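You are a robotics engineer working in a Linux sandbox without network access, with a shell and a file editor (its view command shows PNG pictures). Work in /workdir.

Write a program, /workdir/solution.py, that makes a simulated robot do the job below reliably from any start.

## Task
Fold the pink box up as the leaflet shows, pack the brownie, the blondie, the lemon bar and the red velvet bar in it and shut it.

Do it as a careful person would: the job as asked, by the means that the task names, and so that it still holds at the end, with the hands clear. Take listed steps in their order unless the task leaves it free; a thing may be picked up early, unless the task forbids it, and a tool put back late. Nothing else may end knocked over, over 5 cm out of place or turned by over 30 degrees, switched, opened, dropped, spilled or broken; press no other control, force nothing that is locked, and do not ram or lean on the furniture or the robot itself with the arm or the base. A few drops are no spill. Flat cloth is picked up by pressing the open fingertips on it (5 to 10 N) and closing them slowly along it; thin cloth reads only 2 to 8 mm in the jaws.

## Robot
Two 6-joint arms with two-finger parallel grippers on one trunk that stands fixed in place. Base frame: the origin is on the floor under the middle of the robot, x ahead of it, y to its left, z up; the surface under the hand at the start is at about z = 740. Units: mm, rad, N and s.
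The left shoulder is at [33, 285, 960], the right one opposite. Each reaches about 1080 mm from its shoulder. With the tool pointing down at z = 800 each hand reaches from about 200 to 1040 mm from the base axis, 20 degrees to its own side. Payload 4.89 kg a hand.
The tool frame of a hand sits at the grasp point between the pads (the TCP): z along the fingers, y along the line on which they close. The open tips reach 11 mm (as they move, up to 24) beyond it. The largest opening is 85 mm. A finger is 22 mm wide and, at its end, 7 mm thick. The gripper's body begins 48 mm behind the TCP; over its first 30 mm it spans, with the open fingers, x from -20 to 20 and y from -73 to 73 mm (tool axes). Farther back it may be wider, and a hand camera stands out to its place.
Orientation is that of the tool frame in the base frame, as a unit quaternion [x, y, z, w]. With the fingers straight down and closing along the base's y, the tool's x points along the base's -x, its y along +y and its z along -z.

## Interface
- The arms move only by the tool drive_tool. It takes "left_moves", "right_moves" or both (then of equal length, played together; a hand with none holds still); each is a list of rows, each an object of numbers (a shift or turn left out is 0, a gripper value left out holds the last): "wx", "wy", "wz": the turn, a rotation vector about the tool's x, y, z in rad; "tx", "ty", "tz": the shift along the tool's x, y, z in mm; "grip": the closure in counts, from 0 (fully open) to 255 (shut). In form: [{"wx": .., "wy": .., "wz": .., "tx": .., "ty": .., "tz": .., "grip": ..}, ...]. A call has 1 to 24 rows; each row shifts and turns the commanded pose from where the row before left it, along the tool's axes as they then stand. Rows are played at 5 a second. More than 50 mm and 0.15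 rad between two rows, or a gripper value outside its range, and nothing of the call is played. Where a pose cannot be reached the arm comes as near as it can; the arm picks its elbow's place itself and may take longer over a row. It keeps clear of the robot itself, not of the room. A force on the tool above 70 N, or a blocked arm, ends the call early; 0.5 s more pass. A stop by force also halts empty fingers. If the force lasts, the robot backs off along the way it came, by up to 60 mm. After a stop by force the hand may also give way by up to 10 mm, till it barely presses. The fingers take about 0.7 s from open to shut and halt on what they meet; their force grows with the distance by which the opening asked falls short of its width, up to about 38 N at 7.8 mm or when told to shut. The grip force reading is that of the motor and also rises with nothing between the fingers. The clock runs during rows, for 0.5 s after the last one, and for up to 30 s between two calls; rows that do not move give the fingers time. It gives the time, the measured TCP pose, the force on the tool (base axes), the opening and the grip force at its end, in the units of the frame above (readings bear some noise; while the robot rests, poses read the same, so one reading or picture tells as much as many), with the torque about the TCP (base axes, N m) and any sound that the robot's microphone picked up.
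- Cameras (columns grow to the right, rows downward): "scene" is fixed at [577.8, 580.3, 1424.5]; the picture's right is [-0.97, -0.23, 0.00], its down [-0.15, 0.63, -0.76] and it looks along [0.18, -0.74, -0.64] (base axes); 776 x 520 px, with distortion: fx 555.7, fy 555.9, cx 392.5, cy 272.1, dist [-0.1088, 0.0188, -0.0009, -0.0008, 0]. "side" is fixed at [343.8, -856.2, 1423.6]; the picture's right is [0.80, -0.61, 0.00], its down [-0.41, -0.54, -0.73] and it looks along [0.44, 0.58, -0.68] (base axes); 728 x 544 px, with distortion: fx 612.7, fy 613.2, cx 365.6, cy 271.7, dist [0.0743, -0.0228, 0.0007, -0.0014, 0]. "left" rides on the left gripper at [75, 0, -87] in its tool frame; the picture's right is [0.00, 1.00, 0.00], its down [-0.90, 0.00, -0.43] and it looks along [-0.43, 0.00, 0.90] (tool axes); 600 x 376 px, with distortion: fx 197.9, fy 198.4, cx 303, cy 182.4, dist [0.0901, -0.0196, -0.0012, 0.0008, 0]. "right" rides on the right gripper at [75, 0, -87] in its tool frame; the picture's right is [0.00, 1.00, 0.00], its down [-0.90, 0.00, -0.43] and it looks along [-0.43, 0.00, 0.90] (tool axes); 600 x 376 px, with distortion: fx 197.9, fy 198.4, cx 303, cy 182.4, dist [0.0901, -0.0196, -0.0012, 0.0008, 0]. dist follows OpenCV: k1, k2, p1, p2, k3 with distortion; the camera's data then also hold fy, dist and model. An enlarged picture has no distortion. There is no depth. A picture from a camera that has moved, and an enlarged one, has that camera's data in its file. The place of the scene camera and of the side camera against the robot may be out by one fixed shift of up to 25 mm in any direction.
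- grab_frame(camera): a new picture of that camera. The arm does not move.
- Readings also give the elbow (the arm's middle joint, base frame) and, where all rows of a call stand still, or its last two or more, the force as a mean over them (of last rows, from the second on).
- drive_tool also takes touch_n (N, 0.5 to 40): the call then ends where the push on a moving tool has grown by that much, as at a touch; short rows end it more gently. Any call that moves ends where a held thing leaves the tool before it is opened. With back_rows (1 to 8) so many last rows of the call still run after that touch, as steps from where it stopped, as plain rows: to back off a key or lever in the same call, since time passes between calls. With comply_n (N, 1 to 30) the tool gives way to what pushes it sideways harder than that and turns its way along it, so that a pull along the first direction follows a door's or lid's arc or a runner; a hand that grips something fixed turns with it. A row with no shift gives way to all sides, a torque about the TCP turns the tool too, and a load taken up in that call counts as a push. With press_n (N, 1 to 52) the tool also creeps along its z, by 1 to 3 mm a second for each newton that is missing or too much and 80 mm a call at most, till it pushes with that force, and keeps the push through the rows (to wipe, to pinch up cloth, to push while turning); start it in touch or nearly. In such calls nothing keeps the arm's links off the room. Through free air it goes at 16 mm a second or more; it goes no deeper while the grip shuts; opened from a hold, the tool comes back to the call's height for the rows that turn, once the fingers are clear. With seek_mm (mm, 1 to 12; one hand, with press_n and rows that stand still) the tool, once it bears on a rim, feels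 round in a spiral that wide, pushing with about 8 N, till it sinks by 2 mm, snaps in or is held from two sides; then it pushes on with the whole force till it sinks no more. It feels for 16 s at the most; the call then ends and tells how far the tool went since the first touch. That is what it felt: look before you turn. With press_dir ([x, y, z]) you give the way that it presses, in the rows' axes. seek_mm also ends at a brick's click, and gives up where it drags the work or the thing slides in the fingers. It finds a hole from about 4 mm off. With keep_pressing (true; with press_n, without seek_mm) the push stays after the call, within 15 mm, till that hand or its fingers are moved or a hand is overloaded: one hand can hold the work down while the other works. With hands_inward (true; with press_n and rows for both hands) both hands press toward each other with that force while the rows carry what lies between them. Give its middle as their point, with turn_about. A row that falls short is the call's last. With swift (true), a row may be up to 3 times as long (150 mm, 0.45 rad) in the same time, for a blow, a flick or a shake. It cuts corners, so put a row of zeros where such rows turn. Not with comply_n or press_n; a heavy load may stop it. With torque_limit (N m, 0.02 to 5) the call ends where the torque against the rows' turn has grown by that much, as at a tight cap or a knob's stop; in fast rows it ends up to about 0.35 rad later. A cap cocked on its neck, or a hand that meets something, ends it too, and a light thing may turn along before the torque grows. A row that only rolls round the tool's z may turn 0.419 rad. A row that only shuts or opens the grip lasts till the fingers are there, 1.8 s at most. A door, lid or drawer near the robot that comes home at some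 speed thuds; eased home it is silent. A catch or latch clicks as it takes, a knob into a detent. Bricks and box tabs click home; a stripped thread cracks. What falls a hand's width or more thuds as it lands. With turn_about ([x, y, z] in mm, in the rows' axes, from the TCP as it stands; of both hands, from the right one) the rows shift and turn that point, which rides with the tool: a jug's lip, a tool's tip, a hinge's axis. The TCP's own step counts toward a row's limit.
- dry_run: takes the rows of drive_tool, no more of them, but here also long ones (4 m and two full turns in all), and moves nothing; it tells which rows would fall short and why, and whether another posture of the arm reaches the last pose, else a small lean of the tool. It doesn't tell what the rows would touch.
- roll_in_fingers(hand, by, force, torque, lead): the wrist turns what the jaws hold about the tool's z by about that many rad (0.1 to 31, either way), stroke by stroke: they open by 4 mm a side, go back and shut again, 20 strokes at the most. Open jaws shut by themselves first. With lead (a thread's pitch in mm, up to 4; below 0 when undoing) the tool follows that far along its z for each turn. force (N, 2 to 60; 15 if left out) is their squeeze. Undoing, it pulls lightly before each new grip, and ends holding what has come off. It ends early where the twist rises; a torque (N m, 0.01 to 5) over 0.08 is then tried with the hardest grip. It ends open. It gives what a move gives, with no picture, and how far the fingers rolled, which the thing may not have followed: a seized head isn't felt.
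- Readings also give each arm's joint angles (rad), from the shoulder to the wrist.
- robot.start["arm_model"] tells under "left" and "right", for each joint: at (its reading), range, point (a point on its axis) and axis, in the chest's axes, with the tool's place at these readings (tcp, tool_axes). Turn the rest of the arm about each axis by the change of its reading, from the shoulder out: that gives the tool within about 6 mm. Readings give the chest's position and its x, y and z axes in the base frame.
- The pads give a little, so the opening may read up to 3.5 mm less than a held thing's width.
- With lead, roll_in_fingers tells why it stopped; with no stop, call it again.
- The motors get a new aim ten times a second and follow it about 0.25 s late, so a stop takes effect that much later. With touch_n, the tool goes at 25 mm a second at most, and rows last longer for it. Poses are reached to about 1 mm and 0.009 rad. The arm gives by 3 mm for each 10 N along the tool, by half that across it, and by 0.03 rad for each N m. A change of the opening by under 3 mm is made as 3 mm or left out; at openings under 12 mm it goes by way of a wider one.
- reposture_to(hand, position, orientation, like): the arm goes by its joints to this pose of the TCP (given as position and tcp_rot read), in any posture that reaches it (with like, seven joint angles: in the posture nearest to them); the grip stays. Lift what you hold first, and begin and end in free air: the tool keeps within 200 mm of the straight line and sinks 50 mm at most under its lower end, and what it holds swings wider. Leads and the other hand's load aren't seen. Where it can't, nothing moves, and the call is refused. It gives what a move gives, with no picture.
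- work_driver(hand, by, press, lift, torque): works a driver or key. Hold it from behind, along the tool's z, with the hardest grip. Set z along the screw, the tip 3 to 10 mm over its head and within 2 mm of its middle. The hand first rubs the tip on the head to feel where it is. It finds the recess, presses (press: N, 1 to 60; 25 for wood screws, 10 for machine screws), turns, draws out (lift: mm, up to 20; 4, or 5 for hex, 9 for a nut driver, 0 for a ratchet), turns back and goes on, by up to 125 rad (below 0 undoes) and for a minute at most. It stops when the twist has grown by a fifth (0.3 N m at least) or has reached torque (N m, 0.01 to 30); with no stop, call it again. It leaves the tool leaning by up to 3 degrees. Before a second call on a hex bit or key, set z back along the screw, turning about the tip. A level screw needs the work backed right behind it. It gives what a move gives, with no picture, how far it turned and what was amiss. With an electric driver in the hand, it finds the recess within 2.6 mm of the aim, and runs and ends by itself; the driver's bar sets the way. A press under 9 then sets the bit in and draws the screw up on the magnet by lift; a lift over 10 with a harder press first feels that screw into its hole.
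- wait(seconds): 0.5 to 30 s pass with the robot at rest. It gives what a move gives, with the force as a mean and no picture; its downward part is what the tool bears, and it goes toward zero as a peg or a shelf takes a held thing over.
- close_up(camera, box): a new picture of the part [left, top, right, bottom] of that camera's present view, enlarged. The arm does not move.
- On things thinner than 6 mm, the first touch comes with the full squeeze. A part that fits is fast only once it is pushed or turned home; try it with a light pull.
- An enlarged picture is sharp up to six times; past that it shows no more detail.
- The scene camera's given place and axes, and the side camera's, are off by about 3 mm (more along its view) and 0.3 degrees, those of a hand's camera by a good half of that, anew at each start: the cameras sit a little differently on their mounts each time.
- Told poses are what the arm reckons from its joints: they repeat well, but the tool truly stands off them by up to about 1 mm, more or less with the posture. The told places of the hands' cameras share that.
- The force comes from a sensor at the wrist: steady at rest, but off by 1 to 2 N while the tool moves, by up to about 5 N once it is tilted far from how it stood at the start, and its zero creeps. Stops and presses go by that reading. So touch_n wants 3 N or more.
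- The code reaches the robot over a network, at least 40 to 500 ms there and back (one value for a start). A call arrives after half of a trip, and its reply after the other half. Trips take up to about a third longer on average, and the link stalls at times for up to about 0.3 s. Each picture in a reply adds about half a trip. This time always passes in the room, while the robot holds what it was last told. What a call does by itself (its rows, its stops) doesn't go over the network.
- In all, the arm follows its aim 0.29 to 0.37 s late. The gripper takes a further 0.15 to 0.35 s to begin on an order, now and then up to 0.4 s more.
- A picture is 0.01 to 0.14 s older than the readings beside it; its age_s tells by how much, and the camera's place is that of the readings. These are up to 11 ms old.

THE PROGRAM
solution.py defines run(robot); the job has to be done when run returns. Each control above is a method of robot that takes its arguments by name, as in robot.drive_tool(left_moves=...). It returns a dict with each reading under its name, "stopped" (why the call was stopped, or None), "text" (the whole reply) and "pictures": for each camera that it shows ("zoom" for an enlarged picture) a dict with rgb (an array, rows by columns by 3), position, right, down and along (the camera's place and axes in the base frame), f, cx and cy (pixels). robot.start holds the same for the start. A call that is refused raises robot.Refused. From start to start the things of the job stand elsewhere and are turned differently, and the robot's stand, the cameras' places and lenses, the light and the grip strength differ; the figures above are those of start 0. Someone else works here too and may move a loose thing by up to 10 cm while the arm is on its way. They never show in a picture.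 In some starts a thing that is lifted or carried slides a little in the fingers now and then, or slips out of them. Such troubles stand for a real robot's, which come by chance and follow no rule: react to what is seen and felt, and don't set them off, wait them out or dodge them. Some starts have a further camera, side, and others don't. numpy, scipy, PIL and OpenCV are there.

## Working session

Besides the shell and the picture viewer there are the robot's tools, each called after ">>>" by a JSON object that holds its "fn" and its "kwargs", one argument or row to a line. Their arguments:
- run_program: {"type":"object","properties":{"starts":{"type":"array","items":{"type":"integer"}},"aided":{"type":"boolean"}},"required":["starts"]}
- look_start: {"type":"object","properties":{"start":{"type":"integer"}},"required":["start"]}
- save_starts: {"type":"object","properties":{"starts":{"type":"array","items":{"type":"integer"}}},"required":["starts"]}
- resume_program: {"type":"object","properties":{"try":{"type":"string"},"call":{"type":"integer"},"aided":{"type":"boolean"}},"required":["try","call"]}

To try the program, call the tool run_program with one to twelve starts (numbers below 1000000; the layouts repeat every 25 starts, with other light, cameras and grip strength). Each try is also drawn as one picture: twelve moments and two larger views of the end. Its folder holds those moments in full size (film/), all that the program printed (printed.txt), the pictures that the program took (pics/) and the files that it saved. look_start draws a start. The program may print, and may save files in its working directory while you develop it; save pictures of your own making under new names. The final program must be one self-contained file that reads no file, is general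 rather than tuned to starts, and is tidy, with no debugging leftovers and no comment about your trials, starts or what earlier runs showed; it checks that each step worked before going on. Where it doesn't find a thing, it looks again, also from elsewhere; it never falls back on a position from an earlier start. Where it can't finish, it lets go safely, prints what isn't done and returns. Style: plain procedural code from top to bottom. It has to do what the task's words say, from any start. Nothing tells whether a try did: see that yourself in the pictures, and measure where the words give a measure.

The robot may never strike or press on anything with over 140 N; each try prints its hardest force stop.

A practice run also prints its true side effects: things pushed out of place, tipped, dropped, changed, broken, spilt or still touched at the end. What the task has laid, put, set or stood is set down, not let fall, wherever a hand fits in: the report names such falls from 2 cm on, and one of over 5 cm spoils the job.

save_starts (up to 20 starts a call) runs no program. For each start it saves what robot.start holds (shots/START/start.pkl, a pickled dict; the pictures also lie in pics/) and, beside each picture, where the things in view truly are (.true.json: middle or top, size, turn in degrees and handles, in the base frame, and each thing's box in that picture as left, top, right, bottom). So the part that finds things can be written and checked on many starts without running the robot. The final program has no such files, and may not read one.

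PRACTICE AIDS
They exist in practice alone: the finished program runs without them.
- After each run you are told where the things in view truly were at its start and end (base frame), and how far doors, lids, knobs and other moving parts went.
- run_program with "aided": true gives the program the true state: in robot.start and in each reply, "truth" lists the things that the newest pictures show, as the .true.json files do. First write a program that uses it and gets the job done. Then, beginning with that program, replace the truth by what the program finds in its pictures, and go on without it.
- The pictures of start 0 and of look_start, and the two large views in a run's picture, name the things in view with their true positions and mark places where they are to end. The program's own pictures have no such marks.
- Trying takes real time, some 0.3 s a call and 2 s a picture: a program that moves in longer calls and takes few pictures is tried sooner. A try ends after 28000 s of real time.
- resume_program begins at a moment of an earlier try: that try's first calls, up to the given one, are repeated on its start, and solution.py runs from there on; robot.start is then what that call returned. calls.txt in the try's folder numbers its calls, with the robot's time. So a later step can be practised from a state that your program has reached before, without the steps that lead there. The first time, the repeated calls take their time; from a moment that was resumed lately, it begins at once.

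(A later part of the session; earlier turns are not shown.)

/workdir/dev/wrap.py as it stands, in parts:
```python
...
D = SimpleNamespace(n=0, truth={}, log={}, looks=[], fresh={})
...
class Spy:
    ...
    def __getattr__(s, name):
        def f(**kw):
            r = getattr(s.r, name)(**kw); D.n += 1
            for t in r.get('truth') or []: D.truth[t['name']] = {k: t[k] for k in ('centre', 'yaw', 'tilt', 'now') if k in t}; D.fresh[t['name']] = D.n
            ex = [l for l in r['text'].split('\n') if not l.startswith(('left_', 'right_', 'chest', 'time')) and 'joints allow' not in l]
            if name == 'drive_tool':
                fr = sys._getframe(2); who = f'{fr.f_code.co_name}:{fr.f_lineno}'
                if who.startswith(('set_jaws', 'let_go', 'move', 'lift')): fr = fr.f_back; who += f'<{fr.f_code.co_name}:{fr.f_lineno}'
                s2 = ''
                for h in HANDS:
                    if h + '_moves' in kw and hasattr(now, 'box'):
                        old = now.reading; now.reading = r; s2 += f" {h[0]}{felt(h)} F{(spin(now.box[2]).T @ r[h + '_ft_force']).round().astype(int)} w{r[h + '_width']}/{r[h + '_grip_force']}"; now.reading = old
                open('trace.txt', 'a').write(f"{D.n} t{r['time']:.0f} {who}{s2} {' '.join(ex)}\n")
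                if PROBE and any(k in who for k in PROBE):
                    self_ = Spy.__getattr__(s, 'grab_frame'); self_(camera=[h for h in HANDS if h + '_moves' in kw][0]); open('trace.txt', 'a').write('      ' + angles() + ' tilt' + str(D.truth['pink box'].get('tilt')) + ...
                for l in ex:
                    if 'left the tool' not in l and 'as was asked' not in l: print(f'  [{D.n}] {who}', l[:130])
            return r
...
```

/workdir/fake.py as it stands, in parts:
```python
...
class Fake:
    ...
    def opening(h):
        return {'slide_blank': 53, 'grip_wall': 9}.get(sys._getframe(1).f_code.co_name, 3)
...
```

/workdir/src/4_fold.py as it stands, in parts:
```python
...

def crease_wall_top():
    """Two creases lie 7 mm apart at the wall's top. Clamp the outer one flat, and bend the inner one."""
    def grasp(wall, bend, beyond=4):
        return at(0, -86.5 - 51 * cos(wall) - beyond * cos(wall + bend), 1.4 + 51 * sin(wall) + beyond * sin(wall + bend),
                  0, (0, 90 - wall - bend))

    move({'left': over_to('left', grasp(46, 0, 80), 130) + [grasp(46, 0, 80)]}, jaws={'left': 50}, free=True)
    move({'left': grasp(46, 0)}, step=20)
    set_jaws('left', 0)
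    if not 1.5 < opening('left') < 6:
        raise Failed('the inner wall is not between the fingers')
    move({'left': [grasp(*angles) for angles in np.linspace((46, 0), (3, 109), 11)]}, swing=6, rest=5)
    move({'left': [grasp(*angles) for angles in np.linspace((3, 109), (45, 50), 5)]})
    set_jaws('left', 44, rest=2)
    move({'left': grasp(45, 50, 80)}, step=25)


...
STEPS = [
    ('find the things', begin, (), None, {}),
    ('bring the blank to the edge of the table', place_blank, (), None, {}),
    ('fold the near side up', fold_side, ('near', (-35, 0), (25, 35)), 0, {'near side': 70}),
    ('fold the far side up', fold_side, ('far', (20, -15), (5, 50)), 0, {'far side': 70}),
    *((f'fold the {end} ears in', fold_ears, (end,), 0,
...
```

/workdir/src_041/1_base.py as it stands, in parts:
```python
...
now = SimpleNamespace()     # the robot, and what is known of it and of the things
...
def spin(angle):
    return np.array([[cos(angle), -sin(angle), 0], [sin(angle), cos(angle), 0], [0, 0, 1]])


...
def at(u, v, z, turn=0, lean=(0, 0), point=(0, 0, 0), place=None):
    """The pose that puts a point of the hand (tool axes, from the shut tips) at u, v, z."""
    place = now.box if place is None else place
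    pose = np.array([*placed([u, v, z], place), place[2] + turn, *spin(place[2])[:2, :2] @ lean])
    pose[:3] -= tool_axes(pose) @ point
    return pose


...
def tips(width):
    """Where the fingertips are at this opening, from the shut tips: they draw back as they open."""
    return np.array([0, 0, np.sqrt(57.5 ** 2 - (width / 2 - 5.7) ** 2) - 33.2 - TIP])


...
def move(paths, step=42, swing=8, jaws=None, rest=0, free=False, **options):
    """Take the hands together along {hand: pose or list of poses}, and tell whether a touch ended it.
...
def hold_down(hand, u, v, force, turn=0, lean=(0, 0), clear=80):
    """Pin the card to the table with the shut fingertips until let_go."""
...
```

>>> {"fn": "run_program", "kwargs": {
  "starts": [0,1,3,7,13,14],
  "aided": true
}}

```text
start 0: the program ran to its end; ended at 530 s after 222 calls; force stops 3, the hardest at 76 N; side effects: none; picture: runs/043_start0/film.png
truly, at the start (base frame, mm): pink box middle [839.0, -284.0, 741.0], turned 158.0 degrees; brownie middle [717.0, 206.0, 753.0], turned 89.0 degrees; pink box inside top [838.0, -286.0, 743.0], turned 158.0 degrees; blondie middle [865.0, 101.0, 753.0], turned 54.0 degrees; lemon bar middle [757.0, 56.0, 753.0], turned 82.0 degrees; red velvet bar middle [872.0, 226.0, 753.0], turned -148.0 degrees; pink box right back ear middle [697.0, -347.0, 741.0], turned to 0.0 degrees (shut 90.0, open 0.0); pink box right lid wing middle [665.0, -453.0, 741.0], turned to 0.0 degrees (shut 90.0, open 0.0); pink box right side middle [740.0, -243.0, 741.0], turned to 0.0 degrees (shut 90.0, open 0.0); pink box back wall middle [796.0, -388.0, 741.0], turned to -0.0 degrees (shut 90.0, open 0.0); pink box lid middle [755.0, -487.0, 741.0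], turned to 0.0 degrees (shut 90.0, open 0.0); pink box left back ear middle [895.0, -428.0, 741.0], turned to 0.0 degrees (shut 90.0, open 0.0); pink box right front ear middle [782.0, -139.0, 741.0], turned to -0.0 degrees (shut 90.0, open 0.0); pink box lid flap middle [716.0, -582.0, 741.0], turned to 0.0 degrees (shut 90.0, open 0.0); pink box left lid wing middle [844.0, -527.0, 741.0], turned to 0.0 degrees (shut 90.0, open 0.0); pink box left side middle [938.0, -325.0, 741.0], turned to 0.0 degrees (shut 90.0, open 0.0)
truly, at the end (base frame, mm): pink box middle [715.0, -211.0, 741.0], turned -179.0 degrees; brownie middle [717.0, 206.0, 753.0], turned 89.0 degrees; pink box inside top [715.0, -212.0, 743.0], turned -179.0 degrees; blondie middle [865.0, 101.0, 753.0], turned 54.0 degrees; lemon bar middle [687.0, 119.0, 753.0], turned 84.0 degrees; red velvet bar middle [872.0, 226.0, 753.0], turned -148.0 degrees; pink box inner wall middle [714.0, -105.0, 800.0], turned to 20.2 degrees (shut 90.0, open 0.0); pink box wall top middle [714.0, -87.0, 778.0], turned to 71.5 degrees (shut 90.0, open 0.0); pink box front wall middle [714.0, -105.0, 758.0], turned to 40.3 degrees (shut 90.0, open 0.0); pink box left front ear middle [767.0, -125.0, 768.0], turned to 86.8 degrees (shut 90.0, open 0.0); pink box right front ear middle [661.0, -125.0, 768.0], turned to 84.6 degrees (shut 90.0, open 0.0); pink box left back ear middle [770.0, -295.0, 768.0], turned to 86.8 degrees (shut 90.0, open 0.0); pink box left side middle [797.0, -210.0, 767.0], turned to 87.8 degrees (shut 90.0, open 0.0); pink box right back ear middle [662.0, -298.0, 768.0], turned to 84.0 degrees (shut 90.0, open 0.0); pink box back wall middle [716.0, -323.0, 742.0], turned to 0.0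 degrees (shut 90.0, open 0.0); pink box right side middle [633.0, -212.0, 767.0], turned to 88.5 degrees (shut 90.0, open 0.0)
truly, parts that move: pink box right back ear turns from 90 (shut) to 0 (open) degrees: 0 at the start, -76.3 to 161.9 on the way, 84 at the end; pink box right lid wing turns from 90 (shut) to 0 (open) degrees: 0 at the start, 0 to 0.1 on the way, 0.1 at the end; pink box right side turns from 90 (shut) to 0 (open) degrees: 0 at the start, -1.5 to 160.4 on the way, 88.5 at the end; pink box back wall turns from 90 (shut) to 0 (open) degrees: -0 at the start, -1.1 to 0.7 on the way, 0 at the end; pink box lid turns from 90 (shut) to 0 (open) degrees: 0 at the start, -0.2 to 0.8 on the way, -0 at the end; pink box left back ear turns from 90 (shut) to 0 (open) degrees: 0 at the start, -74.9 to 162.2 on the way, 86.8 at the end; pink box right front ear turns from 90 (shut) to 0 (open) degrees: -0 at the start, -76.3 to 160.6 on the way, 84.6 at the end; pink box lid flap turns from 90 (shut) to 0 (open) degrees: 0 at the start, 0 to 0 on the way, 0 at the end
he hardest at 71 N
  [199] roll_inner_wall:928 stops so far: 2, the hardest at 76 N
  [199] roll_inner_wall:928 stopped in row 3 (left hand): the force on the tool passed its limit at 76 N (the readings are from after the stop); the commanded
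<199> WITHDRAW a move was stopped: stopped in row 3 (left hand): the force on the tool passed its limit at 76 N (the readings are from after the stop); the commanded pose is now the measured one
  [200] set_jaws:189<withdraw:1056 stops so far: 2, the hardest at 76 N
  [201] withdraw:1059 stops so far: 2, the hardest at 76 N
  [202] withdraw:1059 stops so far: 2, the hardest at 76 N
  [203] look:526 stops so far: 2, the hardest at 76 N
<205> e[-2.   1.1 -0. ] front wall:59 | h2=68
  [206] hold_down:202 stops so far: 2, the hardest at 76 N
  [207] hold_down:203 stops so far: 2, the hardest at 76 N
  [208] hold_down:205 stops so far: 2, the hardest at 76 N
  [209] roll_inner_wall:921 stops so far: 2, the hardest at 76 N
  [210] roll_inner_wall:922 stops so far: 2, the hardest at 76 N
  [211] roll_inner_wall:923 stops so far: 2, the hardest at 76 N
  [212] roll_inner_wall:924 stops so far: 2, the hardest at 76 N
  [213] roll_inner_wall:926 stops so far: 2, the hardest at 76 N
  [214] roll_inner_wall:926 stops so far: 2, the hardest at 76 N
  [215] roll_inner_wall:927 stops so far: 2, the hardest at 76 N
  [216] roll_inner_wall:928 stops so far: 3, the hardest at 76 N
  [216] roll_inner_wall:928 stopped in row 3 (left hand): the force on the tool passed its limit at 74 N (the readings are from after the stop); the commanded
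<216> WITHDRAW a move was stopped: stopped in row 3 (left hand): the force on the tool passed its limit at 74 N (the readings are from after the stop); the commanded pose is now the measured one
  [217] set_jaws:189<withdraw:1056 stops so far: 3, the hardest at 76 N
  [218] withdraw:1059 stops so far: 3, the hardest at 76 N
  [219] withdraw:1059 stops so far: 3, the hardest at 76 N
  [220] look:526 stops so far: 3, the hardest at 76 N
<222> e[-2.   0.5 -0.1] front wall:59 | h2=72 h3=20
Stopped, as a move was stopped: stopped in row 3 (left hand): the force on the tool passed its limit at 74 N (the readings are from after the stop); the commanded pose is now the measured one. Not done: roll the inner wall over and lock it; raise the back wall; fold the near wing; fold the far wing; fold the flap; pack the brownie; pack the blondie; pack the lemon bar; pack the red velvet bar; shut the lid
end 222 528.4

start 1: the program ran to its end; ended at 797 s after 347 calls; force stops 0; side effects: none; picture: runs/043_start1/film.png
truly, at the start (base frame, mm): pink box middle [787.0, -133.0, 741.0], turned -148.0 degrees; brownie middle [860.0, 176.0, 753.0], turned 178.0 degrees; pink box inside top [788.0, -135.0, 743.0], turned -148.0 degrees; blondie middle [899.0, 62.0, 753.0], turned -111.0 degrees; lemon bar middle [771.0, 133.0, 753.0], turned 49.0 degrees; red velvet bar middle [986.0, 122.0, 753.0], turned 104.0 degrees; pink box right front ear middle [637.0, -93.0, 741.0], turned to -0.0 degrees (shut 90.0, open 0.0); pink box right side middle [696.0, -189.0, 741.0], turned to -0.0 degrees (shut 90.0, open 0.0); pink box front wall middle [729.0, -37.0, 741.0], turned to -0.0 degrees (shut 90.0, open 0.0); pink box wall top middle [713.0, -13.0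, 741.0], turned to -0.0 degrees (shut 90.0, open 0.0); pink box inner wall middle [699.0, 11.0, 741.0], turned to -0.0 degrees (shut 90.0, open 0.0); pink box right back ear middle [754.0, -284.0, 741.0], turned to 0.0 degrees (shut 90.0, open 0.0); teal stop peg middle [800.0, 395.0, 761.0], turned 180.0 degrees; letter t tile middle [765.0, 465.0, 752.0], turned -102.0 degrees; peg block middle [800.0, 395.0, 747.0], turned -90.0 degrees; pink box back wall middle [846.0, -229.0, 741.0], turned to -0.0 degrees (shut 90.0, open 0.0)
truly, at the end (base frame, mm): pink box middle [732.0, -73.0, 741.0], turned -179.0 degrees; brownie middle [777.0, -56.0, 756.0], turned 180.0 degrees; pink box inside top [732.0, -74.0, 743.0], turned -179.0 degrees; blondie middle [750.0, -120.0, 756.0], turned -179.0 degrees; lemon bar middle [690.0, -93.0, 756.0], turned 91.0 degrees; red velvet bar middle [715.0, -35.0, 756.0], turned 91.0 degrees; pink box wall top middle [731.0, 11.0, 793.0], turned to 85.9 degrees (shut 90.0, open 0.0); pink box front wall middle [731.0, 14.0, 767.0], turned to 89.5 degrees (shut 90.0, open 0.0); pink box inner wall middle [731.0, 7.0, 768.0], turned to 93.3 degrees (shut 90.0, open 0.0); pink box lid flap middle [731.0, 2.0, 767.0], turned to 86.0 degrees (shut 90.0, open 0.0); pink box right front ear middle [679.0, 10.0, 767.0], turned to 89.6 degrees (shut 90.0, open 0.0); pink box left front ear middle [783.0, 11.0, 767.0], turned to 89.6 degrees (shut 90.0, open 0.0); pink box lid middle [732.0, -80.0, 790.0], turned to 93.7 degrees (shut 90.0, open 0.0); pink box right lid wing middle [657.0, -78.0, 771.0], turned to 96.5 degrees (shut 90.0, open 0.0); pink box right side middle [650.0, -74.0, 767.0], turned to 90.2 degrees (shut 90.0,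 open 0.0); pink box left lid wing middle [807.0, -76.0, 771.0], turned to 96.3 degrees (shut 90.0, open 0.0)
truly, parts that move: pink box right front ear turns from 90 (shut) to 0 (open) degrees: -0 at the start, -77.3 to 160.5 on the way, 89.6 at the end; pink box right side turns from 90 (shut) to 0 (open) degrees: -0 at the start, -0.9 to 160.7 on the way, 90.2 at the end; pink box front wall turns from 90 (shut) to 0 (open) degrees: -0 at the start, -0.2 to 92.1 on the way, 89.5 at the end; pink box wall top turns from 90 (shut) to 0 (open) degrees: -0 at the start, -0 to 98.4 on the way, 85.9 at the end; pink box inner wall turns from 90 (shut) to 0 (open) degrees: -0 at the start, -0.6 to 99.2 on the way, 93.3 at the end; pink box right back ear turns from 90 (shut) to 0 (open) degrees: 0 at the start, -77.3 to 167.3 on the way, 90.5 at the end; pink box back wall turns from 90 (shut) to 0 (open) degrees: -0 at the start, -0.9 to 90.6 on the way, 87.7 at the end; pink box left front ear turns from 90 (shut) to 0 (open) degrees: -0 at the start, -75.3 to 160.5 on the way, 89.6 at the end
=0@0 <6> spot red velvet bar [979.5 108.    0. ] true [986. 122.   0.]
=1@6 <23> aside blondie [897.5  58.    0. ] -> [923.  255.8 171.4]
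=2@50 =3@66 =4@85 =5@98 =6@111 =7@121   [144] roll_inner_wall:934 heard: click, click
=8@155 =9@188 =10@208 =11@231 =12@254 =13@268 =14@280 =15@294 <316> aside red velvet bar [984.8 122.   13. ] -> [900.  140.5 193.3]
=16@327 <344> FAIL e[-1.9  0.3 -0.4] back wall:87 lid:111 | eFB=90 eNB=90 back=88 lid=94 flap=86
<347> e[ 5.   0.4 -0.4] back wall:85 lid:135 | 
The box is folded, packed and shut.
end 347 795.9

start 3: the program ran to its end; ended at 1572 s after 763 calls; force stops 0; side effects: none; picture: runs/043_start3/film.png
truly, at the start (base frame, mm): pink box middle [758.0, -264.0, 741.0], turned 146.0 degrees; brownie middle [831.0, 154.0, 753.0], turned 76.0 degrees; pink box inside top [757.0, -265.0, 743.0], turned 146.0 degrees; blondie middle [832.0, 33.0, 753.0], turned -9.0 degrees; lemon bar middle [664.0, 27.0, 753.0], turned -37.0 degrees; red velvet bar middle [897.0, 231.0, 753.0], turned 75.0 degrees; teal stop peg middle [750.0, 395.0, 761.0], turned 180.0 degrees; peg block middle [750.0, 395.0, 747.0], turned -90.0 degrees; letter t tile middle [715.0, 465.0, 752.0], turned -102.0 degrees; letter a tile middle [785.0, 465.0, 752.0], turned -70.0 degrees; pink box back wall middle [696.0, -357.0, 741.0], turned to -0.0 degrees (shut 90.0, open 0.0); letter y tile middle [855.0, 465.0, 752.0], turned -74.0 degrees; pink box lid middle [637.0, -447.0, 741.0], turned to 0.0 degrees (shut 90.0, open 0.0); pink box left back ear middle [785.0, -416.0, 741.0], turned to 0.0 degrees (shut 90.0, open 0.0); pink box left lid wing middle [716.0, -503.0, 741.0], turned to 0.0 degrees (shut 90.0, open 0.0); pink box right back ear middle [607.0, -298.0, 741.0], turned to 0.0 degrees (shut 90.0, open 0.0)
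truly, at the end (base frame, mm): pink box middle [663.0, -210.0, 741.0], turned -177.0 degrees; brownie middle [831.0, 154.0, 753.0], turned 76.0 degrees; pink box inside top [664.0, -212.0, 743.0], turned -177.0 degrees; blondie middle [763.0, 91.0, 753.0], turned -8.0 degrees; lemon bar middle [680.0, 118.0, 753.0], turned -30.0 degrees; red velvet bar middle [897.0, 231.0, 753.0], turned 75.0 degrees; pink box inner wall middle [659.0, -107.0, 797.0], turned to 47.0 degrees (shut 90.0, open 0.0); pink box wall top middle [658.0, -86.0, 779.0], turned to 56.4 degrees (shut 90.0, open 0.0); pink box front wall middle [658.0, -105.0, 759.0], turned to 41.8 degrees (shut 90.0, open 0.0); pink box left front ear middle [714.0, -121.0, 769.0], turned to 83.1 degrees (shut 90.0, open 0.0); pink box right front ear middle [605.0, -126.0, 769.0], turned to 83.4 degrees (shut 90.0, open 0.0); pink box left back ear middle [723.0, -293.0, 769.0], turned to 84.7 degrees (shut 90.0, open 0.0); pink box left side middle [747.0, -206.0, 767.0], turned to 85.6 degrees (shut 90.0, open 0.0); pink box right back ear middle [612.0, -301.0, 769.0], turned to 79.7 degrees (shut 90.0, open 0.0); pink box back wall middle [669.0, -322.0, 742.0], turned to 0.5 degrees (shut 90.0, open 0.0); pink box right side middle [580.0, -214.0, 767.0], turned to 86.1 degrees (shut 90.0, open 0.0)
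truly, parts that move: pink box back wall turns from 90 (shut) to 0 (open) degrees: -0 at the start, -0.8 to 0.8 on the way, 0.5 at the end; pink box lid turns from 90 (shut) to 0 (open) degrees: 0 at the start, -0.9 to 0.6 on the way, -0.6 at the end; pink box left back ear turns from 90 (shut) to 0 (open) degrees: 0 at the start, -74.4 to 162.1 on the way, 84.7 at the end; pink box left lid wing turns from 90 (shut) to 0 (open) degrees: 0 at the start, 0 to 0.1 on the way, 0.1 at the end; pink box right back ear turns from 90 (shut) to 0 (open) degrees: 0 at the start, -77.3 to 159.9 on the way, 79.7 at the end; pink box right side turns from 90 (shut) to 0 (open) degrees: 0 at the start, -1 to 160.7 on the way, 86.1 at the end; pink box front wall turns from 90 (shut) to 0 (open) degrees: -0 at the start, -0.2 to 93 on the way, 41.8 at the end; pink box left side turns from 90 (shut) to 0 (open) degrees: -0 at the start, -0 to 159.9 on the way, 85.6 at the end
=0@0 =1@6 <12> blondie z0 true [832.0, 33.0, 753.0]  e[0.2 3.8 0. ]
<23> aside blondie [826.5  32.    0. ] -> [760.8  92.2 171.5]
<29> lemon bar z0 true [664.0, 27.0, 753.0]  e[1.2 3.2 0. ]
<40> aside lemon bar [660.5  22.    0. ] -> [677.5 120.2 150. ]
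=2@67 =3@84 =4@103 =5@116 =6@129 =7@139 <182> WITHDRAW the tabs do not lock
<188> e[-4.7 -1.3  1.6] front wall:59 | far=86 near=88 eFF=84 eNF=86 h1=51 h2=56 h3=47
<548> WITHDRAW the tabs do not lock
<554> e[-5.3 -0.8  1.6] front wall:58 | h1=42
<712> WITHDRAW the tabs do not lock
<718> e[-5.2 -0.9  1.6] front wall:58 | 
<757> WITHDRAW the tabs do not lock
<763> e[-4.1 -0.9  0.9] front wall:58 | 
Stopped, as the tabs do not lock. Not done: roll the inner wall over and lock it; raise the back wall; fold the near wing; fold the far wing; fold the flap; pack the brownie; pack the blondie; pack the lemon bar; pack the red velvet bar; shut the lid
end 763 1571.6

start 7: the program ran to its end; ended at 28 s after 25 calls; force stops 0; side effects: none; picture: runs/043_start7/film.png
truly, at the start (base frame, mm): pink box middle [785.0, -143.0, 741.0], turned -177.0 degrees; brownie middle [940.0, 156.0, 753.0], turned -99.0 degrees; pink box inside top [785.0, -145.0, 743.0], turned -177.0 degrees; blondie middle [863.0, 128.0, 753.0], turned -178.0 degrees; lemon bar middle [767.0, 227.0, 753.0], turned 163.0 degrees; red velvet bar middle [828.0, 319.0, 753.0], turned 141.0 degrees; teal stop peg middle [750.0, 445.0, 761.0], turned 180.0 degrees; peg block middle [750.0, 445.0, 747.0], turned -90.0 degrees; letter t tile middle [715.0, 515.0, 752.0], turned -102.0 degrees; pink box right side middle [678.0, -149.0, 741.0], turned to 0.0 degrees (shut 90.0, open 0.0); pink box right back ear middle [685.0, -261.0, 741.0], turned to 0.0 degrees (shut 90.0, open 0.0); letter a tile middle [785.0, 515.0, 752.0], turned -70.0 degrees; pink box right front ear middle [672.0, -37.0, 741.0], turned to -0.0 degrees (shut 90.0, open 0.0); pink box right lid wing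 middle [702.0, -371.0, 741.0], turned to 0.0 degrees (shut 90.0, open 0.0); letter y tile middle [855.0, 515.0, 752.0], turned -74.0 degrees; pink box back wall middle [792.0, -255.0, 741.0], turned to -0.0 degrees (shut 90.0, open 0.0)
truly, at the end (base frame, mm): pink box middle [785.0, -143.0, 741.0], turned -177.0 degrees; brownie middle [940.0, 156.0, 753.0], turned -99.0 degrees; pink box inside top [785.0, -145.0, 743.0], turned -177.0 degrees; blondie middle [863.0, 128.0, 753.0], turned -178.0 degrees; lemon bar middle [767.0, 227.0, 753.0], turned 163.0 degrees; red velvet bar middle [828.0, 319.0, 753.0], turned 141.0 degrees; pink box inner wall middle [775.0, 26.0, 741.0], turned to -0.0 degrees (shut 90.0, open 0.0); pink box left front ear middle [886.0, -24.0, 741.0], turned to -0.0 degrees (shut 90.0, open 0.0); pink box wall top middle [777.0, -2.0, 741.0], turned to -0.0 degrees (shut 90.0, open 0.0); pink box front wall middle [779.0, -31.0, 741.0], turned to -0.0 degrees (shut 90.0, open 0.0); pink box left back ear middle [899.0, -248.0, 741.0], turned to 0.0 degrees (shut 90.0, open 0.0); pink box left side middle [892.0, -137.0, 741.0], turned to 0.0 degrees (shut 90.0, open 0.0); pink box back wall middle [792.0, -255.0, 741.0], turned to -0.0 degrees (shut 90.0, open 0.0); box leaflet middle [1099.0, -180.0, 873.0], turned -90.0 degrees; pink box right front ear middle [672.0, -37.0, 741.0], turned to -0.0 degrees (shut 90.0, open 0.0); pink box left lid wing middle [895.0, -359.0, 741.0], turned to 0.0 degrees (shut 90.0, open 0.0)
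truly, parts that move: pink box right side turns from 90 (shut) to 0 (open) degrees: 0 at the start, 0 to 0 on the way, 0 at the end; pink box right back ear turns from 90 (shut) to 0 (open) degrees: 0 at the start, 0 to 0 on the way, 0 at the end; pink box right front ear turns from 90 (shut) to 0 (open) degrees: -0 at the start, -0 to -0 on the way, -0 at the end; pink box right lid wing turns from 90 (shut) to 0 (open) degrees: 0 at the start, 0 to 0 on the way, 0 at the end; pink box back wall turns from 90 (shut) to 0 (open) degrees: -0 at the start, -0 to -0 on the way, -0 at the end; pink box inner wall turns from 90 (shut) to 0 (open) degrees: -0 at the start, -0 to -0 on the way, -0 at the end; pink box lid turns from 90 (shut) to 0 (open) degrees: 0 at the start, 0 to 0 on the way, 0 at the end; pink box wall top turns from 90 (shut) to 0 (open) degrees: -0 at the start, -0 to -0 on the way, -0 at the end
=0@0 <6> FAIL e[ 0. -0.  0.]  | 
<9> FAIL e[ 0.2 -0.3  0.1]  | 
<12> FAIL e[ 0.4 -0.2  0. ]  | 
<15> FAIL e[-0.9 -0.4  0.4]  | 
<15> WITHDRAW the box is not seen as it should be
<19> FAIL e[ 0.2 -0.1  0.2]  | 
<22> FAIL e[ 0.4 -0.2  0.1]  | 
<25> FAIL e[-1.2 -0.8  0.4]  | 
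Stopped, as the box is not seen as it should be. Not done: find the things; bring the blank to the edge of the table; fold the near side up; fold the far side up; fold the back ears in; fold the front ears in; raise the front wall; roll the inner wall over and lock it; raise the back wall; fold the near wing; fold the far wing; fold the flap; pack the brownie; pack the blondie; pack the lemon bar; pack the red velvet bar; shut the lid
end 25 27.7

start 13: the program ran to its end; ended at 879 s after 418 calls; force stops 0; side effects: none; picture: runs/043_start13/film.png
truly, at the start (base frame, mm): pink box middle [753.0, -85.0, 741.0], turned -162.0 degrees; brownie middle [667.0, 153.0, 753.0], turned 111.0 degrees; pink box inside top [753.0, -86.0, 743.0], turned -162.0 degrees; blondie middle [785.0, 251.0, 753.0], turned 127.0 degrees; lemon bar middle [973.0, 86.0, 753.0], turned 156.0 degrees; red velvet bar middle [667.0, 261.0, 753.0], turned -128.0 degrees; teal stop peg middle [750.0, 445.0, 761.0], turned 180.0 degrees; pink box right back ear middle [685.0, -224.0, 741.0], turned to 0.0 degrees (shut 90.0, open 0.0); peg block middle [750.0, 445.0, 747.0], turned -90.0 degrees; letter t tile middle [715.0, 515.0, 752.0], turned -102.0 degrees; pink box right lid wing middle [728.0, -326.0, 741.0], turned to 0.0 degrees (shut 90.0, open 0.0); pink box right side middle [651.0, -117.0, 741.0], turned to -0.0 degrees (shut 90.0, open 0.0); letter a tile middle [785.0, 515.0, 752.0], turned -70.0 degrees; pink box back wall middle [787.0, -192.0, 741.0], turned to -0.0 degrees (shut 90.0, open 0.0); pink box lid middle [820.0, -293.0, 741.0], turned to 0.0 degrees (shut 90.0, open 0.0); letter y tile middle [855.0, 515.0, 752.0], turned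 -74.0 degrees
truly, at the end (base frame, mm): pink box middle [682.0, 98.0, 741.0], turned -180.0 degrees; brownie middle [729.0, 131.0, 756.0], turned 163.0 degrees; pink box inside top [682.0, 97.0, 743.0], turned -180.0 degrees; blondie middle [700.0, 76.0, 756.0], turned 112.0 degrees; lemon bar middle [640.0, 84.0, 756.0], turned 179.0 degrees; red velvet bar middle [665.0, 139.0, 756.0], turned 180.0 degrees; pink box lid flap middle [682.0, 25.0, 948.0], turned to 60.5 degrees (shut 90.0, open 0.0); pink box wall top middle [681.0, 182.0, 793.0], turned to 83.4 degrees (shut 90.0, open 0.0); pink box lid middle [682.0, -8.0, 860.0], turned to 50.6 degrees (shut 90.0, open 0.0); pink box left front ear middle [733.0, 182.0, 766.0], turned to 89.6 degrees (shut 90.0, open 0.0); pink box inner wall middle [681.0, 178.0, 768.0], turned to 95.7 degrees (shut 90.0, open 0.0); pink box front wall middle [681.0, 185.0, 767.0], turned to 89.5 degrees (shut 90.0, open 0.0); pink box left lid wing middle [759.0, 12.0, 860.0], turned to 89.6 degrees (shut 90.0, open 0.0); pink box left side middle [763.0, 99.0, 767.0], turned to 91.3 degrees (shut 90.0, open 0.0); pink box right front ear middle [630.0, 182.0, 766.0], turned to 89.6 degrees (shut 90.0, open 0.0); pink box right lid wing middle [607.0, 11.0, 860.0], turned to 96.0 degrees (shut 90.0, open 0.0)
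truly, parts that move: pink box right back ear turns from 90 (shut) to 0 (open) degrees: 0 at the start, -77.5 to 165.4 on the way, 90.5 at the end; pink box right lid wing turns from 90 (shut) to 0 (open) degrees: 0 at the start, 0 to 172 on the way, 96 at the end; pink box right side turns from 90 (shut) to 0 (open) degrees: -0 at the start, -1.6 to 160.8 on the way, 91.3 at the end; pink box back wall turns from 90 (shut) to 0 (open) degrees: -0 at the start, -1 to 90.6 on the way, 90.5 at the end; pink box lid turns from 90 (shut) to 0 (open) degrees: 0 at the start, -1.3 to 86.4 on the way, 50.6 at the end; pink box inner wall turns from 90 (shut) to 0 (open) degrees: -0 at the start, -0.1 to 108.2 on the way, 95.7 at the end; pink box wall top turns from 90 (shut) to 0 (open) degrees: -0 at the start, -0 to 98.1 on the way, 83.4 at the end; pink box front wall turns from 90 (shut) to 0 (open) degrees: -0 at the start, -0 to 92.7 on the way, 89.5 at the end
=0@0 <6> e[-2.  -4.1 -0.3]  | 
<6> spot brownie [672.5 132.    0. ] true [667. 153.   0.]
=1@6 =2@33 =3@50 =4@69 =5@82 =6@95 =7@105   [134] roll_inner_wall:934 heard: click, click
=8@144 =9@177 =10@197 =11@220 =12@243 =13@284 =14@299 <321> aside lemon bar [971.2  85.8 -25. ] -> [892.5 119.  155.3]
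=15@332 =16@347 <364> e[-0.   1.1 -0.3] back wall:35 lid:65 | eFB=90 eNB=90 back=90 lid=49 flap=56
<381> FAIL e[ 3.2 15.8  0.9] back wall:49 lid:92 | lid=60 flap=66
<384> e[ 4.2 -0.4 -0. ] back wall:-4 lid:111 | lid=50
<401> e[-0.4  1.2  0.2] back wall:45 lid:54 | wF=90 flap=60
<418> e[0.4 1.9 0. ] back wall:44 lid:56 | 
Stopped, as the back wall does not stay folded. Not done: shut the lid
end 418 878.6

start 14: the program ran to its end; ended at 31 s after 25 calls; force stops 0; side effects: none; picture: runs/043_start14/film.png
truly, at the start (base frame, mm): pink box middle [747.0, -214.0, 741.0], turned 158.0 degrees; brownie middle [797.0, 48.0, 753.0], turned 94.0 degrees; pink box inside top [746.0, -216.0, 743.0], turned 158.0 degrees; blondie middle [650.0, 52.0, 753.0], turned -74.0 degrees; lemon bar middle [744.0, 184.0, 753.0], turned 17.0 degrees; red velvet bar middle [993.0, 20.0, 753.0], turned 150.0 degrees; teal stop peg middle [750.0, 345.0, 761.0], turned 180.0 degrees; peg block middle [750.0, 345.0, 747.0], turned -90.0 degrees; letter t tile middle [715.0, 415.0, 752.0], turned -102.0 degrees; pink box right back ear middle [606.0, -278.0, 741.0], turned to 0.0 degrees (shut 90.0, open 0.0); pink box back wall middle [705.0, -318.0, 741.0], turned to -0.0 degrees (shut 90.0, open 0.0); letter a tile middle [785.0, 415.0, 752.0], turned -70.0 degrees; pink box right lid wing middle [574.0, -385.0, 741.0], turned to 0.0 degrees (shut 90.0, open 0.0); pink box lid middle [665.0, -418.0, 741.0], turned to 0.0 degrees (shut 90.0, open 0.0); pink box right side middle [647.0, -174.0, 741.0], turned to -0.0 degrees (shut 90.0, open 0.0); letter y tile middle [855.0, 415.0, 752.0], turned -74.0 degrees
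truly, at the end (base frame, mm): pink box middle [747.0, -214.0, 741.0], turned 158.0 degrees; brownie middle [797.0, 48.0, 753.0], turned 94.0 degrees; pink box inside top [746.0, -216.0, 743.0], turned 158.0 degrees; blondie middle [650.0, 52.0, 753.0], turned -74.0 degrees; lemon bar middle [744.0, 184.0, 753.0], turned 17.0 degrees; red velvet bar middle [993.0, 20.0, 753.0], turned 150.0 degrees; pink box inner wall middle [810.0, -57.0, 741.0], turned to -0.0 degrees (shut 90.0, open 0.0); pink box wall top middle [799.0, -83.0, 741.0], turned to -0.0 degrees (shut 90.0, open 0.0); pink box left front ear middle [888.0, -149.0, 741.0], turned to -0.0 degrees (shut 90.0, open 0.0); pink box front wall middle [789.0, -110.0, 741.0], turned to -0.0 degrees (shut 90.0, open 0.0); pink box left back ear middle [804.0, -358.0, 741.0], turned to 0.0 degrees (shut 90.0, open 0.0); pink box right front ear middle [689.0, -70.0, 741.0], turned to -0.0 degrees (shut 90.0, open 0.0); pink box left side middle [846.0, -254.0, 741.0], turned to 0.0 degrees (shut 90.0, open 0.0); pink box back wall middle [705.0, -318.0, 741.0], turned to -0.0 degrees (shut 90.0, open 0.0); pink box left lid wing middle [754.0, -457.0, 741.0], turned to 0.0 degrees (shut 90.0, open 0.0); pink box lid middle [665.0, -418.0, 741.0], turned to 0.0 degrees (shut 90.0, open 0.0)
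truly, parts that move: pink box right back ear turns from 90 (shut) to 0 (open) degrees: 0 at the start, 0 to 0 on the way, 0 at the end; pink box back wall turns from 90 (shut) to 0 (open) degrees: -0 at the start, -0 to -0 on the way, -0 at the end; pink box right lid wing turns from 90 (shut) to 0 (open) degrees: 0 at the start, 0 to 0 on the way, 0 at the end; pink box lid turns from 90 (shut) to 0 (open) degrees: 0 at the start, 0 to 0 on the way, 0 at the end; pink box right side turns from 90 (shut) to 0 (open) degrees: -0 at the start, -0 to -0 on the way, -0 at the end; pink box left side turns from 90 (shut) to 0 (open) degrees: 0 at the start, 0 to 0 on the way, 0 at the end; pink box left back ear turns from 90 (shut) to 0 (open) degrees: 0 at the start, 0 to 0 on the way, 0 at the end; pink box front wall turns from 90 (shut) to 0 (open) degrees: -0 at the start, -0 to -0 on the way, -0 at the end
=0@0 <6> FAIL e[-1.9 -2.3 -0.2]  | 
<9> FAIL e[-3.7 -2.1 -0.1]  | 
<12> FAIL e[-1.1 -3.4  0.3]  | 
<15> FAIL e[-3.9 -2.1 -0.1]  | 
<15> WITHDRAW the box is not seen as it should be
<19> FAIL e[-4.9 -1.2  0.2]  | 
<22> FAIL e[-0.9 -3.2  0.3]  | 
<25> FAIL e[-3.6 -1.9 -0.1]  | 
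Stopped, as the box is not seen as it should be. Not done: find the things; bring the blank to the edge of the table; fold the near side up; fold the far side up; fold the back ears in; fold the front ears in; raise the front wall; roll the inner wall over and lock it; raise the back wall; fold the near wing; fold the far wing; fold the flap; pack the brownie; pack the blondie; pack the lemon bar; pack the red velvet bar; shut the lid
end 25 30.1
```

```bash
cd /workdir; sed -i "s/and 'joints allow' not in l\]/and 'joints allow' not in l and 'stops so far' not in l]/" dev/wrap.py; for s in 0 3 1 13; do echo START $s; sed -n '/== 6/,/== 8/p' runs/043_start$s/trace.txt | sed 's/stops so far.*N//; s/stopped in row \([0-9]*\) (left hand): the held thing left.*/LEFT\1/; s/roll_inner_wall/roll/; s/crease_wall_top/top/' | grep -v hold_down | cut -c1-125 | head -$([ $s = 3 ] && echo 48 || echo 32) | tail -n +4; done
```

```text
START 0
119 t277 raise_wall:891 l[ 123.  -128.8  199.8] F[-1  0 -1] w0.0/30.7 
120 t278 let_go:211<raise_wall:892 r[-0.9  6.  89.5] F[ 0  0 -1] w0.0/28.5 
121 t283 look:526 l[ -40.5 -200.2  150.1] F[ 0  0 -2] w0.0/30.5 r[-39.6  69.3 210. ] F[ 0 -1 -1] w0.0/28.6 
<123> e[-0.6  0.9 -0.5] front wall:47 | h1=46
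== 7 roll the inner wall over and lock it
127 t298 top:902 l[   0.2 -178.1   95.4] F[-2  0 -2] w49.2/0.1 
128 t300 top:903 l[   0.5 -124.1   41.1] F[-1  1  0] w49.2/0.0 
129 t303 set_jaws:189<top:904 l[  -0.1 -124.2   40.9] F[-1  1 -1] w3.2/32.9 
130 t309 top:907 l[  -0.1 -136.4   10.1] F[-2 -2  2] w3.2/32.9 
131 t310 top:907 l[  -0.1 -136.4    9.6] F[-2 -2  2] w3.2/32.4 
132 t312 top:908 l[  -0.1 -121.7   41.6] F[-2 -1 -1] w2.8/33.1 
133 t315 set_jaws:189<top:909 l[   0.3 -121.4   41.5] F[ 0  0 -2] w44.0/0.0 
134 t317 top:910 l[   0.3 -114.8  117.3] F[ 0 -1 -1] w44.0/0.1 
135 t318 roll:921 l[   0.  -186.1   78.1] F[ 0  0 -1] w44.0/0.1 
136 t320 roll:922 l[   0.7 -117.6   83.1] F[ 0 -1 -2] w44.0/0.1 
137 t323 roll:923 l[  0.4 -72.1  53.4] F[-2 -1  2] w44.0/0.1 
138 t326 roll:924 l[ -1.1 -74.5  39.4] F[ 10 -27  33] w50.4/24.5 
139 t328 roll:926 l[ -2.  -80.7  28.7] F[  4 -31  20] w51.6/20.6 
140 t330 roll:926 l[ -2.4 -82.8  22.9] F[ -1 -22  12] w50.8/16.4 
141 t331 roll:927 l[ -2.1 -82.   18.8] F[  3 -23  18] w53.2/22.7 
142 t334 roll:928 l[ -2.2 -81.9  18.5] F[  3 -13  20] w53.6/22.2 
143 t335 roll:931 l[ -2.3 -82.   18.5] F[-1 -8 12] w53.6/22.3 
144 t338 roll:932 l[ -2.4 -81.9  18.3] F[ 1 -7 21] w53.6/21.8 
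145 t340 roll:934 l[ -2.5 -79.5  16.2] F[-5  5 13] w50.4/17.4 
146 t342 roll:934 l[ -2.3 -83.4  19.2] F[  1 -11  20] w55.2/22.2 
147 t343 roll:934 l[ -2.2 -82.   17.9] F[-2 -6 17] w53.6/21.6 
148 t345 roll:931 l[ -2.2 -82.1  18.1] F[-4 -7  5] w53.6/22.3 
149 t347 roll:932 l[ -2.2 -82.1  17.9] F[-2 -7 20] w53.2/21.5 
150 t349 roll:934 l[ -2.2 -79.6  16.1] F[-3  3 11] w50.0/16.1 
START 3
135 t241 raise_wall:891 l[ 122.7 -128.7  199.7] F[0 0 0] w0.0/18.4 
136 t243 let_go:211<raise_wall:892 r[-0.7  6.2 91.2] F[0 0 0] w0.0/23.4 
137 t247 look:526 l[ -41.  -199.2  149.8] F[1 0 0] w0.0/18.7 r[-40.2  69.5 210.6] F[0 0 0] w0.0/23.2 
<139> e[ 0.4 -0.8  0.4] front wall:45 | h1=46
== 7 roll the inner wall over and lock it
143 t259 top:902 l[   0.4 -177.7   96. ] F[-2 -1  0] w49.1/0.1 
144 t260 top:903 l[   0.5 -124.9   40.7] F[-3 -1  0] w49.1/0.1 
145 t263 set_jaws:189<top:904 l[   0.1 -124.8   40.4] F[-1  0  0] w2.9/23.9 
146 t268 top:907 l[  -0.3 -137.5    9.4] F[ 2 -2  4] w3.2/24.1 
147 t269 top:907 l[  -0.3 -137.4    9.3] F[ 1 -2  4] w3.2/24.2 
148 t271 top:908 l[  -0.5 -122.5   41.4] F[ 0 -2  1] w2.9/24.0 
149 t273 set_jaws:189<top:909 l[   0.1 -122.2   41.8] F[0 0 0] w43.9/0.1 
150 t274 top:910 l[   0.2 -115.5  117.1] F[1 0 0] w43.9/0.0 
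151 t276 roll:921 l[   0.1 -187.3   77.6] F[ 1 -1  0] w43.9/0.0 
152 t277 roll:922 l[  -0.2 -116.8   83.1] F[ 1 -1  1] w43.9/0.0 
153 t280 roll:923 l[ -0.5 -71.8  53.5] F[0 0 2] w43.9/0.1 
154 t282 roll:924 l[ -1.4 -74.4  35.7] F[  8 -28  28] w58.0/20.0 
155 t283 roll:926 l[ -1.7 -77.8  27.5] F[  4 -24  18] w60.5/17.3 
156 t284 roll:926 l[ -1.7 -81.4  22.1] F[  1 -20  12] w58.0/14.9 
157 t286 roll:927 l[ -1.9 -81.5  14.1] F[ -1 -20  10] w60.5/12.8 
158 t287 roll:928 l[ -2.2 -82.6  11.1] F[ -1 -12   8] w58.0/10.2 
159 t289 roll:931 l[ -1.6 -83.3  12.9] F[-3 -8  4] w57.2/8.7 
160 t290 roll:932 l[ -1.9 -83.   11.9] F[-1 -7 12] w58.0/9.5 
161 t292 roll:934 l[ -0.7 -81.4  10.1] F[-1  1  3] w54.3/7.0 
162 t294 roll:934 l[ -0.9 -85.3  13.3] F[  2 -13  10] w59.1/14.4 
163 t295 roll:934 l[ -0.8 -83.9  12.1] F[  4 -11  10] w57.6/13.1 
164 t297 roll:931 l[ -0.7 -84.3  15.2] F[  1 -14   6] w55.2/11.8 
165 t298 roll:932 l[ -1.  -83.7  13.1] F[  4 -10  14] w56.8/14.0 
166 t300 roll:934 l[ -1.  -81.7  10.8] F[-1  0  5] w53.2/10.2 
167 t302 roll:934 l[ -1.1 -85.5  14.8] F[  5 -16  15] w58.8/14.5 
168 t303 roll:934 l[ -1.2 -84.1  12.7] F[  0 -12  10] w57.2/13.5 
169 t305 roll:931 l[ -1.1 -84.6  18.4] F[  2 -15   6] w52.8/12.5 
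170 t307 roll:932 l[ -1.3 -83.8  12.8] F[  3 -14  14] w56.4/13.4 
171 t308 roll:934 l[ -1.2 -81.   10.5] F[-5  1  3] w53.6/10.9 
172 t310 roll:934 l[ -0.9 -86.2  15.2] F[  3 -18  14] w59.5/14.8 
173 t311 roll:934 l[ -1.1 -83.9  12. ] F[  1 -11   9] w57.2/13.6 
174 t313 roll:931 l[ -1.3 -84.5  18.9] F[  2 -14   6] w52.4/11.1 
175 t315 roll:932 l[ -1.3 -83.6  12.4] F[  2 -13  14] w56.4/13.2 
176 t316 roll:934 l[ -1.2 -80.9  10. ] F[-3 -1  3] w53.2/9.9 
177 t318 roll:934 l[ -1.3 -86.5  15.3] F[  5 -20  16] w60.5/15.0 
178 t320 roll:934 l[ -1.5 -83.5  11.2] F[  1 -11   6] w57.6/13.1 
179 t327 set_jaws:189<roll:937 l[ -1.5 -84.9  12.1] F[ 1 -4  1] w53.2/11.1 
180 t328 roll:938 l[ -0.3 -80.7  81. ] F[1 0 0] w30.8/0.0 LEFT3
181 t330 move:177<roll:938 l[ -0.1 -82.7  80.4] F[1 0 0] w30.4/0.0 
182 t331 let_go:211<lock_front_wall:951 r[-1.3 57.  70.3] F[0 0 0] w0.0/23.2 
START 1
117 t271 raise_wall:891 l[ 123.1 -128.9  200.4] F[0 0 0] w0.0/25.7 
118 t273 let_go:211<raise_wall:892 r[-0.4  5.2 89.5] F[-1  0 -1] w0.0/25.6 
119 t278 look:526 l[ -40.8 -199.6  150.8] F[0 0 0] w0.0/25.4 r[-40.1  69.9 209.7] F[-1  0 -1] w0.0/25.9 
<121> e[ 0.2  0.1 -0.3] front wall:46 | h1=46
== 7 roll the inner wall over and lock it
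125 t292 top:902 l[  -0.1 -177.8   95.1] F[-1  2  1] w49.2/0.0 
126 t294 top:903 l[   0.  -124.7   40.6] F[-1  1  0] w49.2/0.0 
127 t296 set_jaws:189<top:904 l[  -0.2 -123.7   41.1] F[-1  2  1] w2.9/26.9 
128 t302 top:907 l[  -0.2 -137.     9.4] F[ 0 -2  2] w3.1/27.2 
129 t304 top:907 l[  -0.2 -137.     9.5] F[ 0 -3  2] w3.1/27.4 
130 t306 top:908 l[  -0.4 -121.9   41.3] F[ 0 -2 -1] w2.9/27.0 
131 t308 set_jaws:189<top:909 l[  -0.5 -121.6   41.4] F[ 1  0 -1] w43.9/0.1 
132 t310 top:910 l[   0.6 -114.9  117.5] F[ 1 -1  0] w43.9/0.0 
133 t312 roll:921 l[  -0.  -186.4   78.2] F[1 0 0] w43.9/0.1 
134 t314 roll:922 l[   0.2 -117.2   82.6] F[0 0 0] w43.9/0.0 
135 t317 roll:923 l[ -0.1 -72.   52.8] F[ 0 -1  3] w43.9/0.2 
136 t319 roll:924 l[ -0.5 -65.8  25.8] F[ 1 -1  5] w42.7/1.3 
137 t321 roll:926 l[ -0.  -70.1  21. ] F[1 2 4] w34.8/0.6 
138 t323 roll:926 l[ -0.1 -75.2  18.5] F[0 2 3] w24.7/3.0 
139 t325 roll:927 l[ -0.6 -75.2  13.4] F[ 0 -1  1] w24.7/3.0 LEFT2
140 t326 move:177<roll:927 l[ -0.6 -75.2  13.2] F[-1 -1  6] w24.7/3.3 
141 t328 roll:928 l[ -0.6 -77.4  13.3] F[ 1  4 10] w21.6/25.6 
142 t330 roll:931 l[ -0.7 -78.6  13.9] F[-1  3  2] w18.7/23.6 
143 t332 roll:932 l[ -0.5 -79.4  13.3] F[ 1  4 13] w17.3/18.9 
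144 t334 roll:934 l[ -0.9 -81.7  10.9] F[-4  5  7] w13.2/29.7 heard: click, click
145 t337 roll:934 l[ -1.  -83.1  10.1] F[ 1 -7  5] w10.1/30.2 
146 t338 roll:934 l[ -0.8 -82.8  10.5] F[-2 -2  4] w9.1/29.0 
147 t341 set_jaws:189<roll:937 l[ -0.9 -82.6  10.3] F[0 0 0] w30.5/0.0 
148 t343 roll:938 l[  0.4 -82.6  80. ] F[ 0  0 -1] w30.5/0.1 
START 13
101 t220 raise_wall:891 l[ 120.3 -128.5  199. ] F[ 0 -1  0] w0.0/16.1 
102 t222 let_go:211<raise_wall:892 r[-0.6  5.3 90.8] F[1 0 0] w0.0/15.8 
103 t227 look:526 l[ -40.  -198.9  150.2] F[ 1 -1  1] w0.0/15.8 r[-40.4  70.5 210.2] F[ 0 -1  0] w0.0/16.0 
<105> e[-0.3  0.2  0.2] front wall:46 | h1=46
== 7 roll the inner wall over and lock it
109 t240 top:902 l[  -0.2 -177.9   95.9] F[2 2 0] w49.2/0.0 
110 t242 top:903 l[  -0.  -124.8   40.6] F[2 2 0] w49.2/0.0 
111 t244 set_jaws:189<top:904 l[  -0.1 -124.8   41.1] F[2 1 0] w3.2/15.2 
112 t250 top:907 l[  -0.3 -137.     9.8] F[ 3 -4  4] w3.2/14.7 
113 t251 top:907 l[  -0.3 -136.9    9.6] F[ 2 -4  4] w3.2/14.8 
114 t253 top:908 l[  -0.5 -122.4   41.9] F[ 0 -2  0] w2.8/15.2 
115 t255 set_jaws:189<top:909 l[  -0.1 -121.7   41.6] F[ 1 -1  1] w43.9/0.1 
116 t257 top:910 l[   0.3 -115.9  117.4] F[ 1 -1  1] w43.9/0.0 
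117 t259 roll:921 l[  -0.1 -187.    77.8] F[ 0 -1  1] w43.9/0.1 
118 t260 roll:922 l[   0.1 -117.3   83.6] F[ 0 -2  1] w43.7/0.0 
119 t263 roll:923 l[ -0.1 -71.6  53.6] F[-1 -1  3] w43.9/0.3 
120 t265 roll:924 l[ -0.7 -68.4  28.8] F[  3 -11  12] w76.8/7.4 
121 t267 roll:926 l[ -0.6 -71.8  24.5] F[ 0 -6 11] w75.9/5.9 
122 t269 roll:926 l[ -0.  -74.3  20.5] F[ 0 -1  6] w25.5/2.4 LEFT4
123 t271 move:177<roll:926 l[  0.3 -74.9  16.8] F[-1  2  5] w24.8/1.2 
124 t272 roll:927 l[  1.2 -74.7  11.6] F[1 1 7] w25.5/2.4 
125 t274 roll:928 l[  0.8 -76.2  11.5] F[ 1  8 13] w23.7/18.1 
126 t276 roll:931 l[  0.8 -76.5  11.5] F[0 9 4] w23.2/17.6 
127 t278 roll:932 l[  0.8 -77.4  11.6] F[ 3  7 16] w21.6/18.2 
128 t280 roll:934 l[  0.8 -79.4  10.9] F[1 6 9] w17.2/18.5 
129 t282 roll:934 l[  0.6 -79.6  11.4] F[ 3  1 10] w17.7/18.7 
130 t284 roll:934 l[  0.8 -83.3  11.1] F[ 1 -6 13] w9.2/19.4 
131 t286 roll:931 l[  0.8 -83.1  11.1] F[ 0 -5  3] w9.2/19.0 
132 t288 roll:932 l[  0.8 -83.1  11. ] F[ 2 -5 16] w9.2/18.8 
```

```bash
cd /workdir; cat > dev/x3.py <<'E'

def probe(tag, cams=('left',)):
    for c in cams: now.robot.grab_frame(camera=c)
    g = lambda n: D.truth.get('pink box ' + n, {}).get('now', -99)
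    print(f"{tag} F{(spin(now.box[2]).T @ now.reading['left_ft_force']).round().astype(int)[1:]} w{opening('left'):.0f} h {g('front wall'):.0f} {g('wall top'):.0f} {g('inner wall'):.0f} e {g('left front ear'):.0f} {g('right front ear'):.0f}")
def x3():
    def finger(v, z, width=44):
        return at(0, v - width / 2, z, point=tips(width))
    hold_down('right', 0, 55, 45, 90, (0, -10))
    crease_wall_top(); probe('creased')
    move({'left': [finger(-165, 120), finger(-165, 80)]}, jaws={'left': 44}, free=True)
    for v, z in ((-130, 80), (-112, 82), (-95, 85), (-82, 81), (-70, 78), (-55, 64), (-50, 54), (-50, 47), (-50, 40), (-45, 34), (-44, 25)):
        move({'left': finger(v, z)}, step=12); probe((v, z), ('right', 'left'))
    raise SystemExit
STEPS[7] = ('x', x3, (), None, {})
E
sed -i 's/raise SystemExit/pass/' dev/x3.py; python3 b.py -r 43 7 -s 3 -l 8 dev/x3.py
```

```text
043_start3 call 139 t 247.1
```

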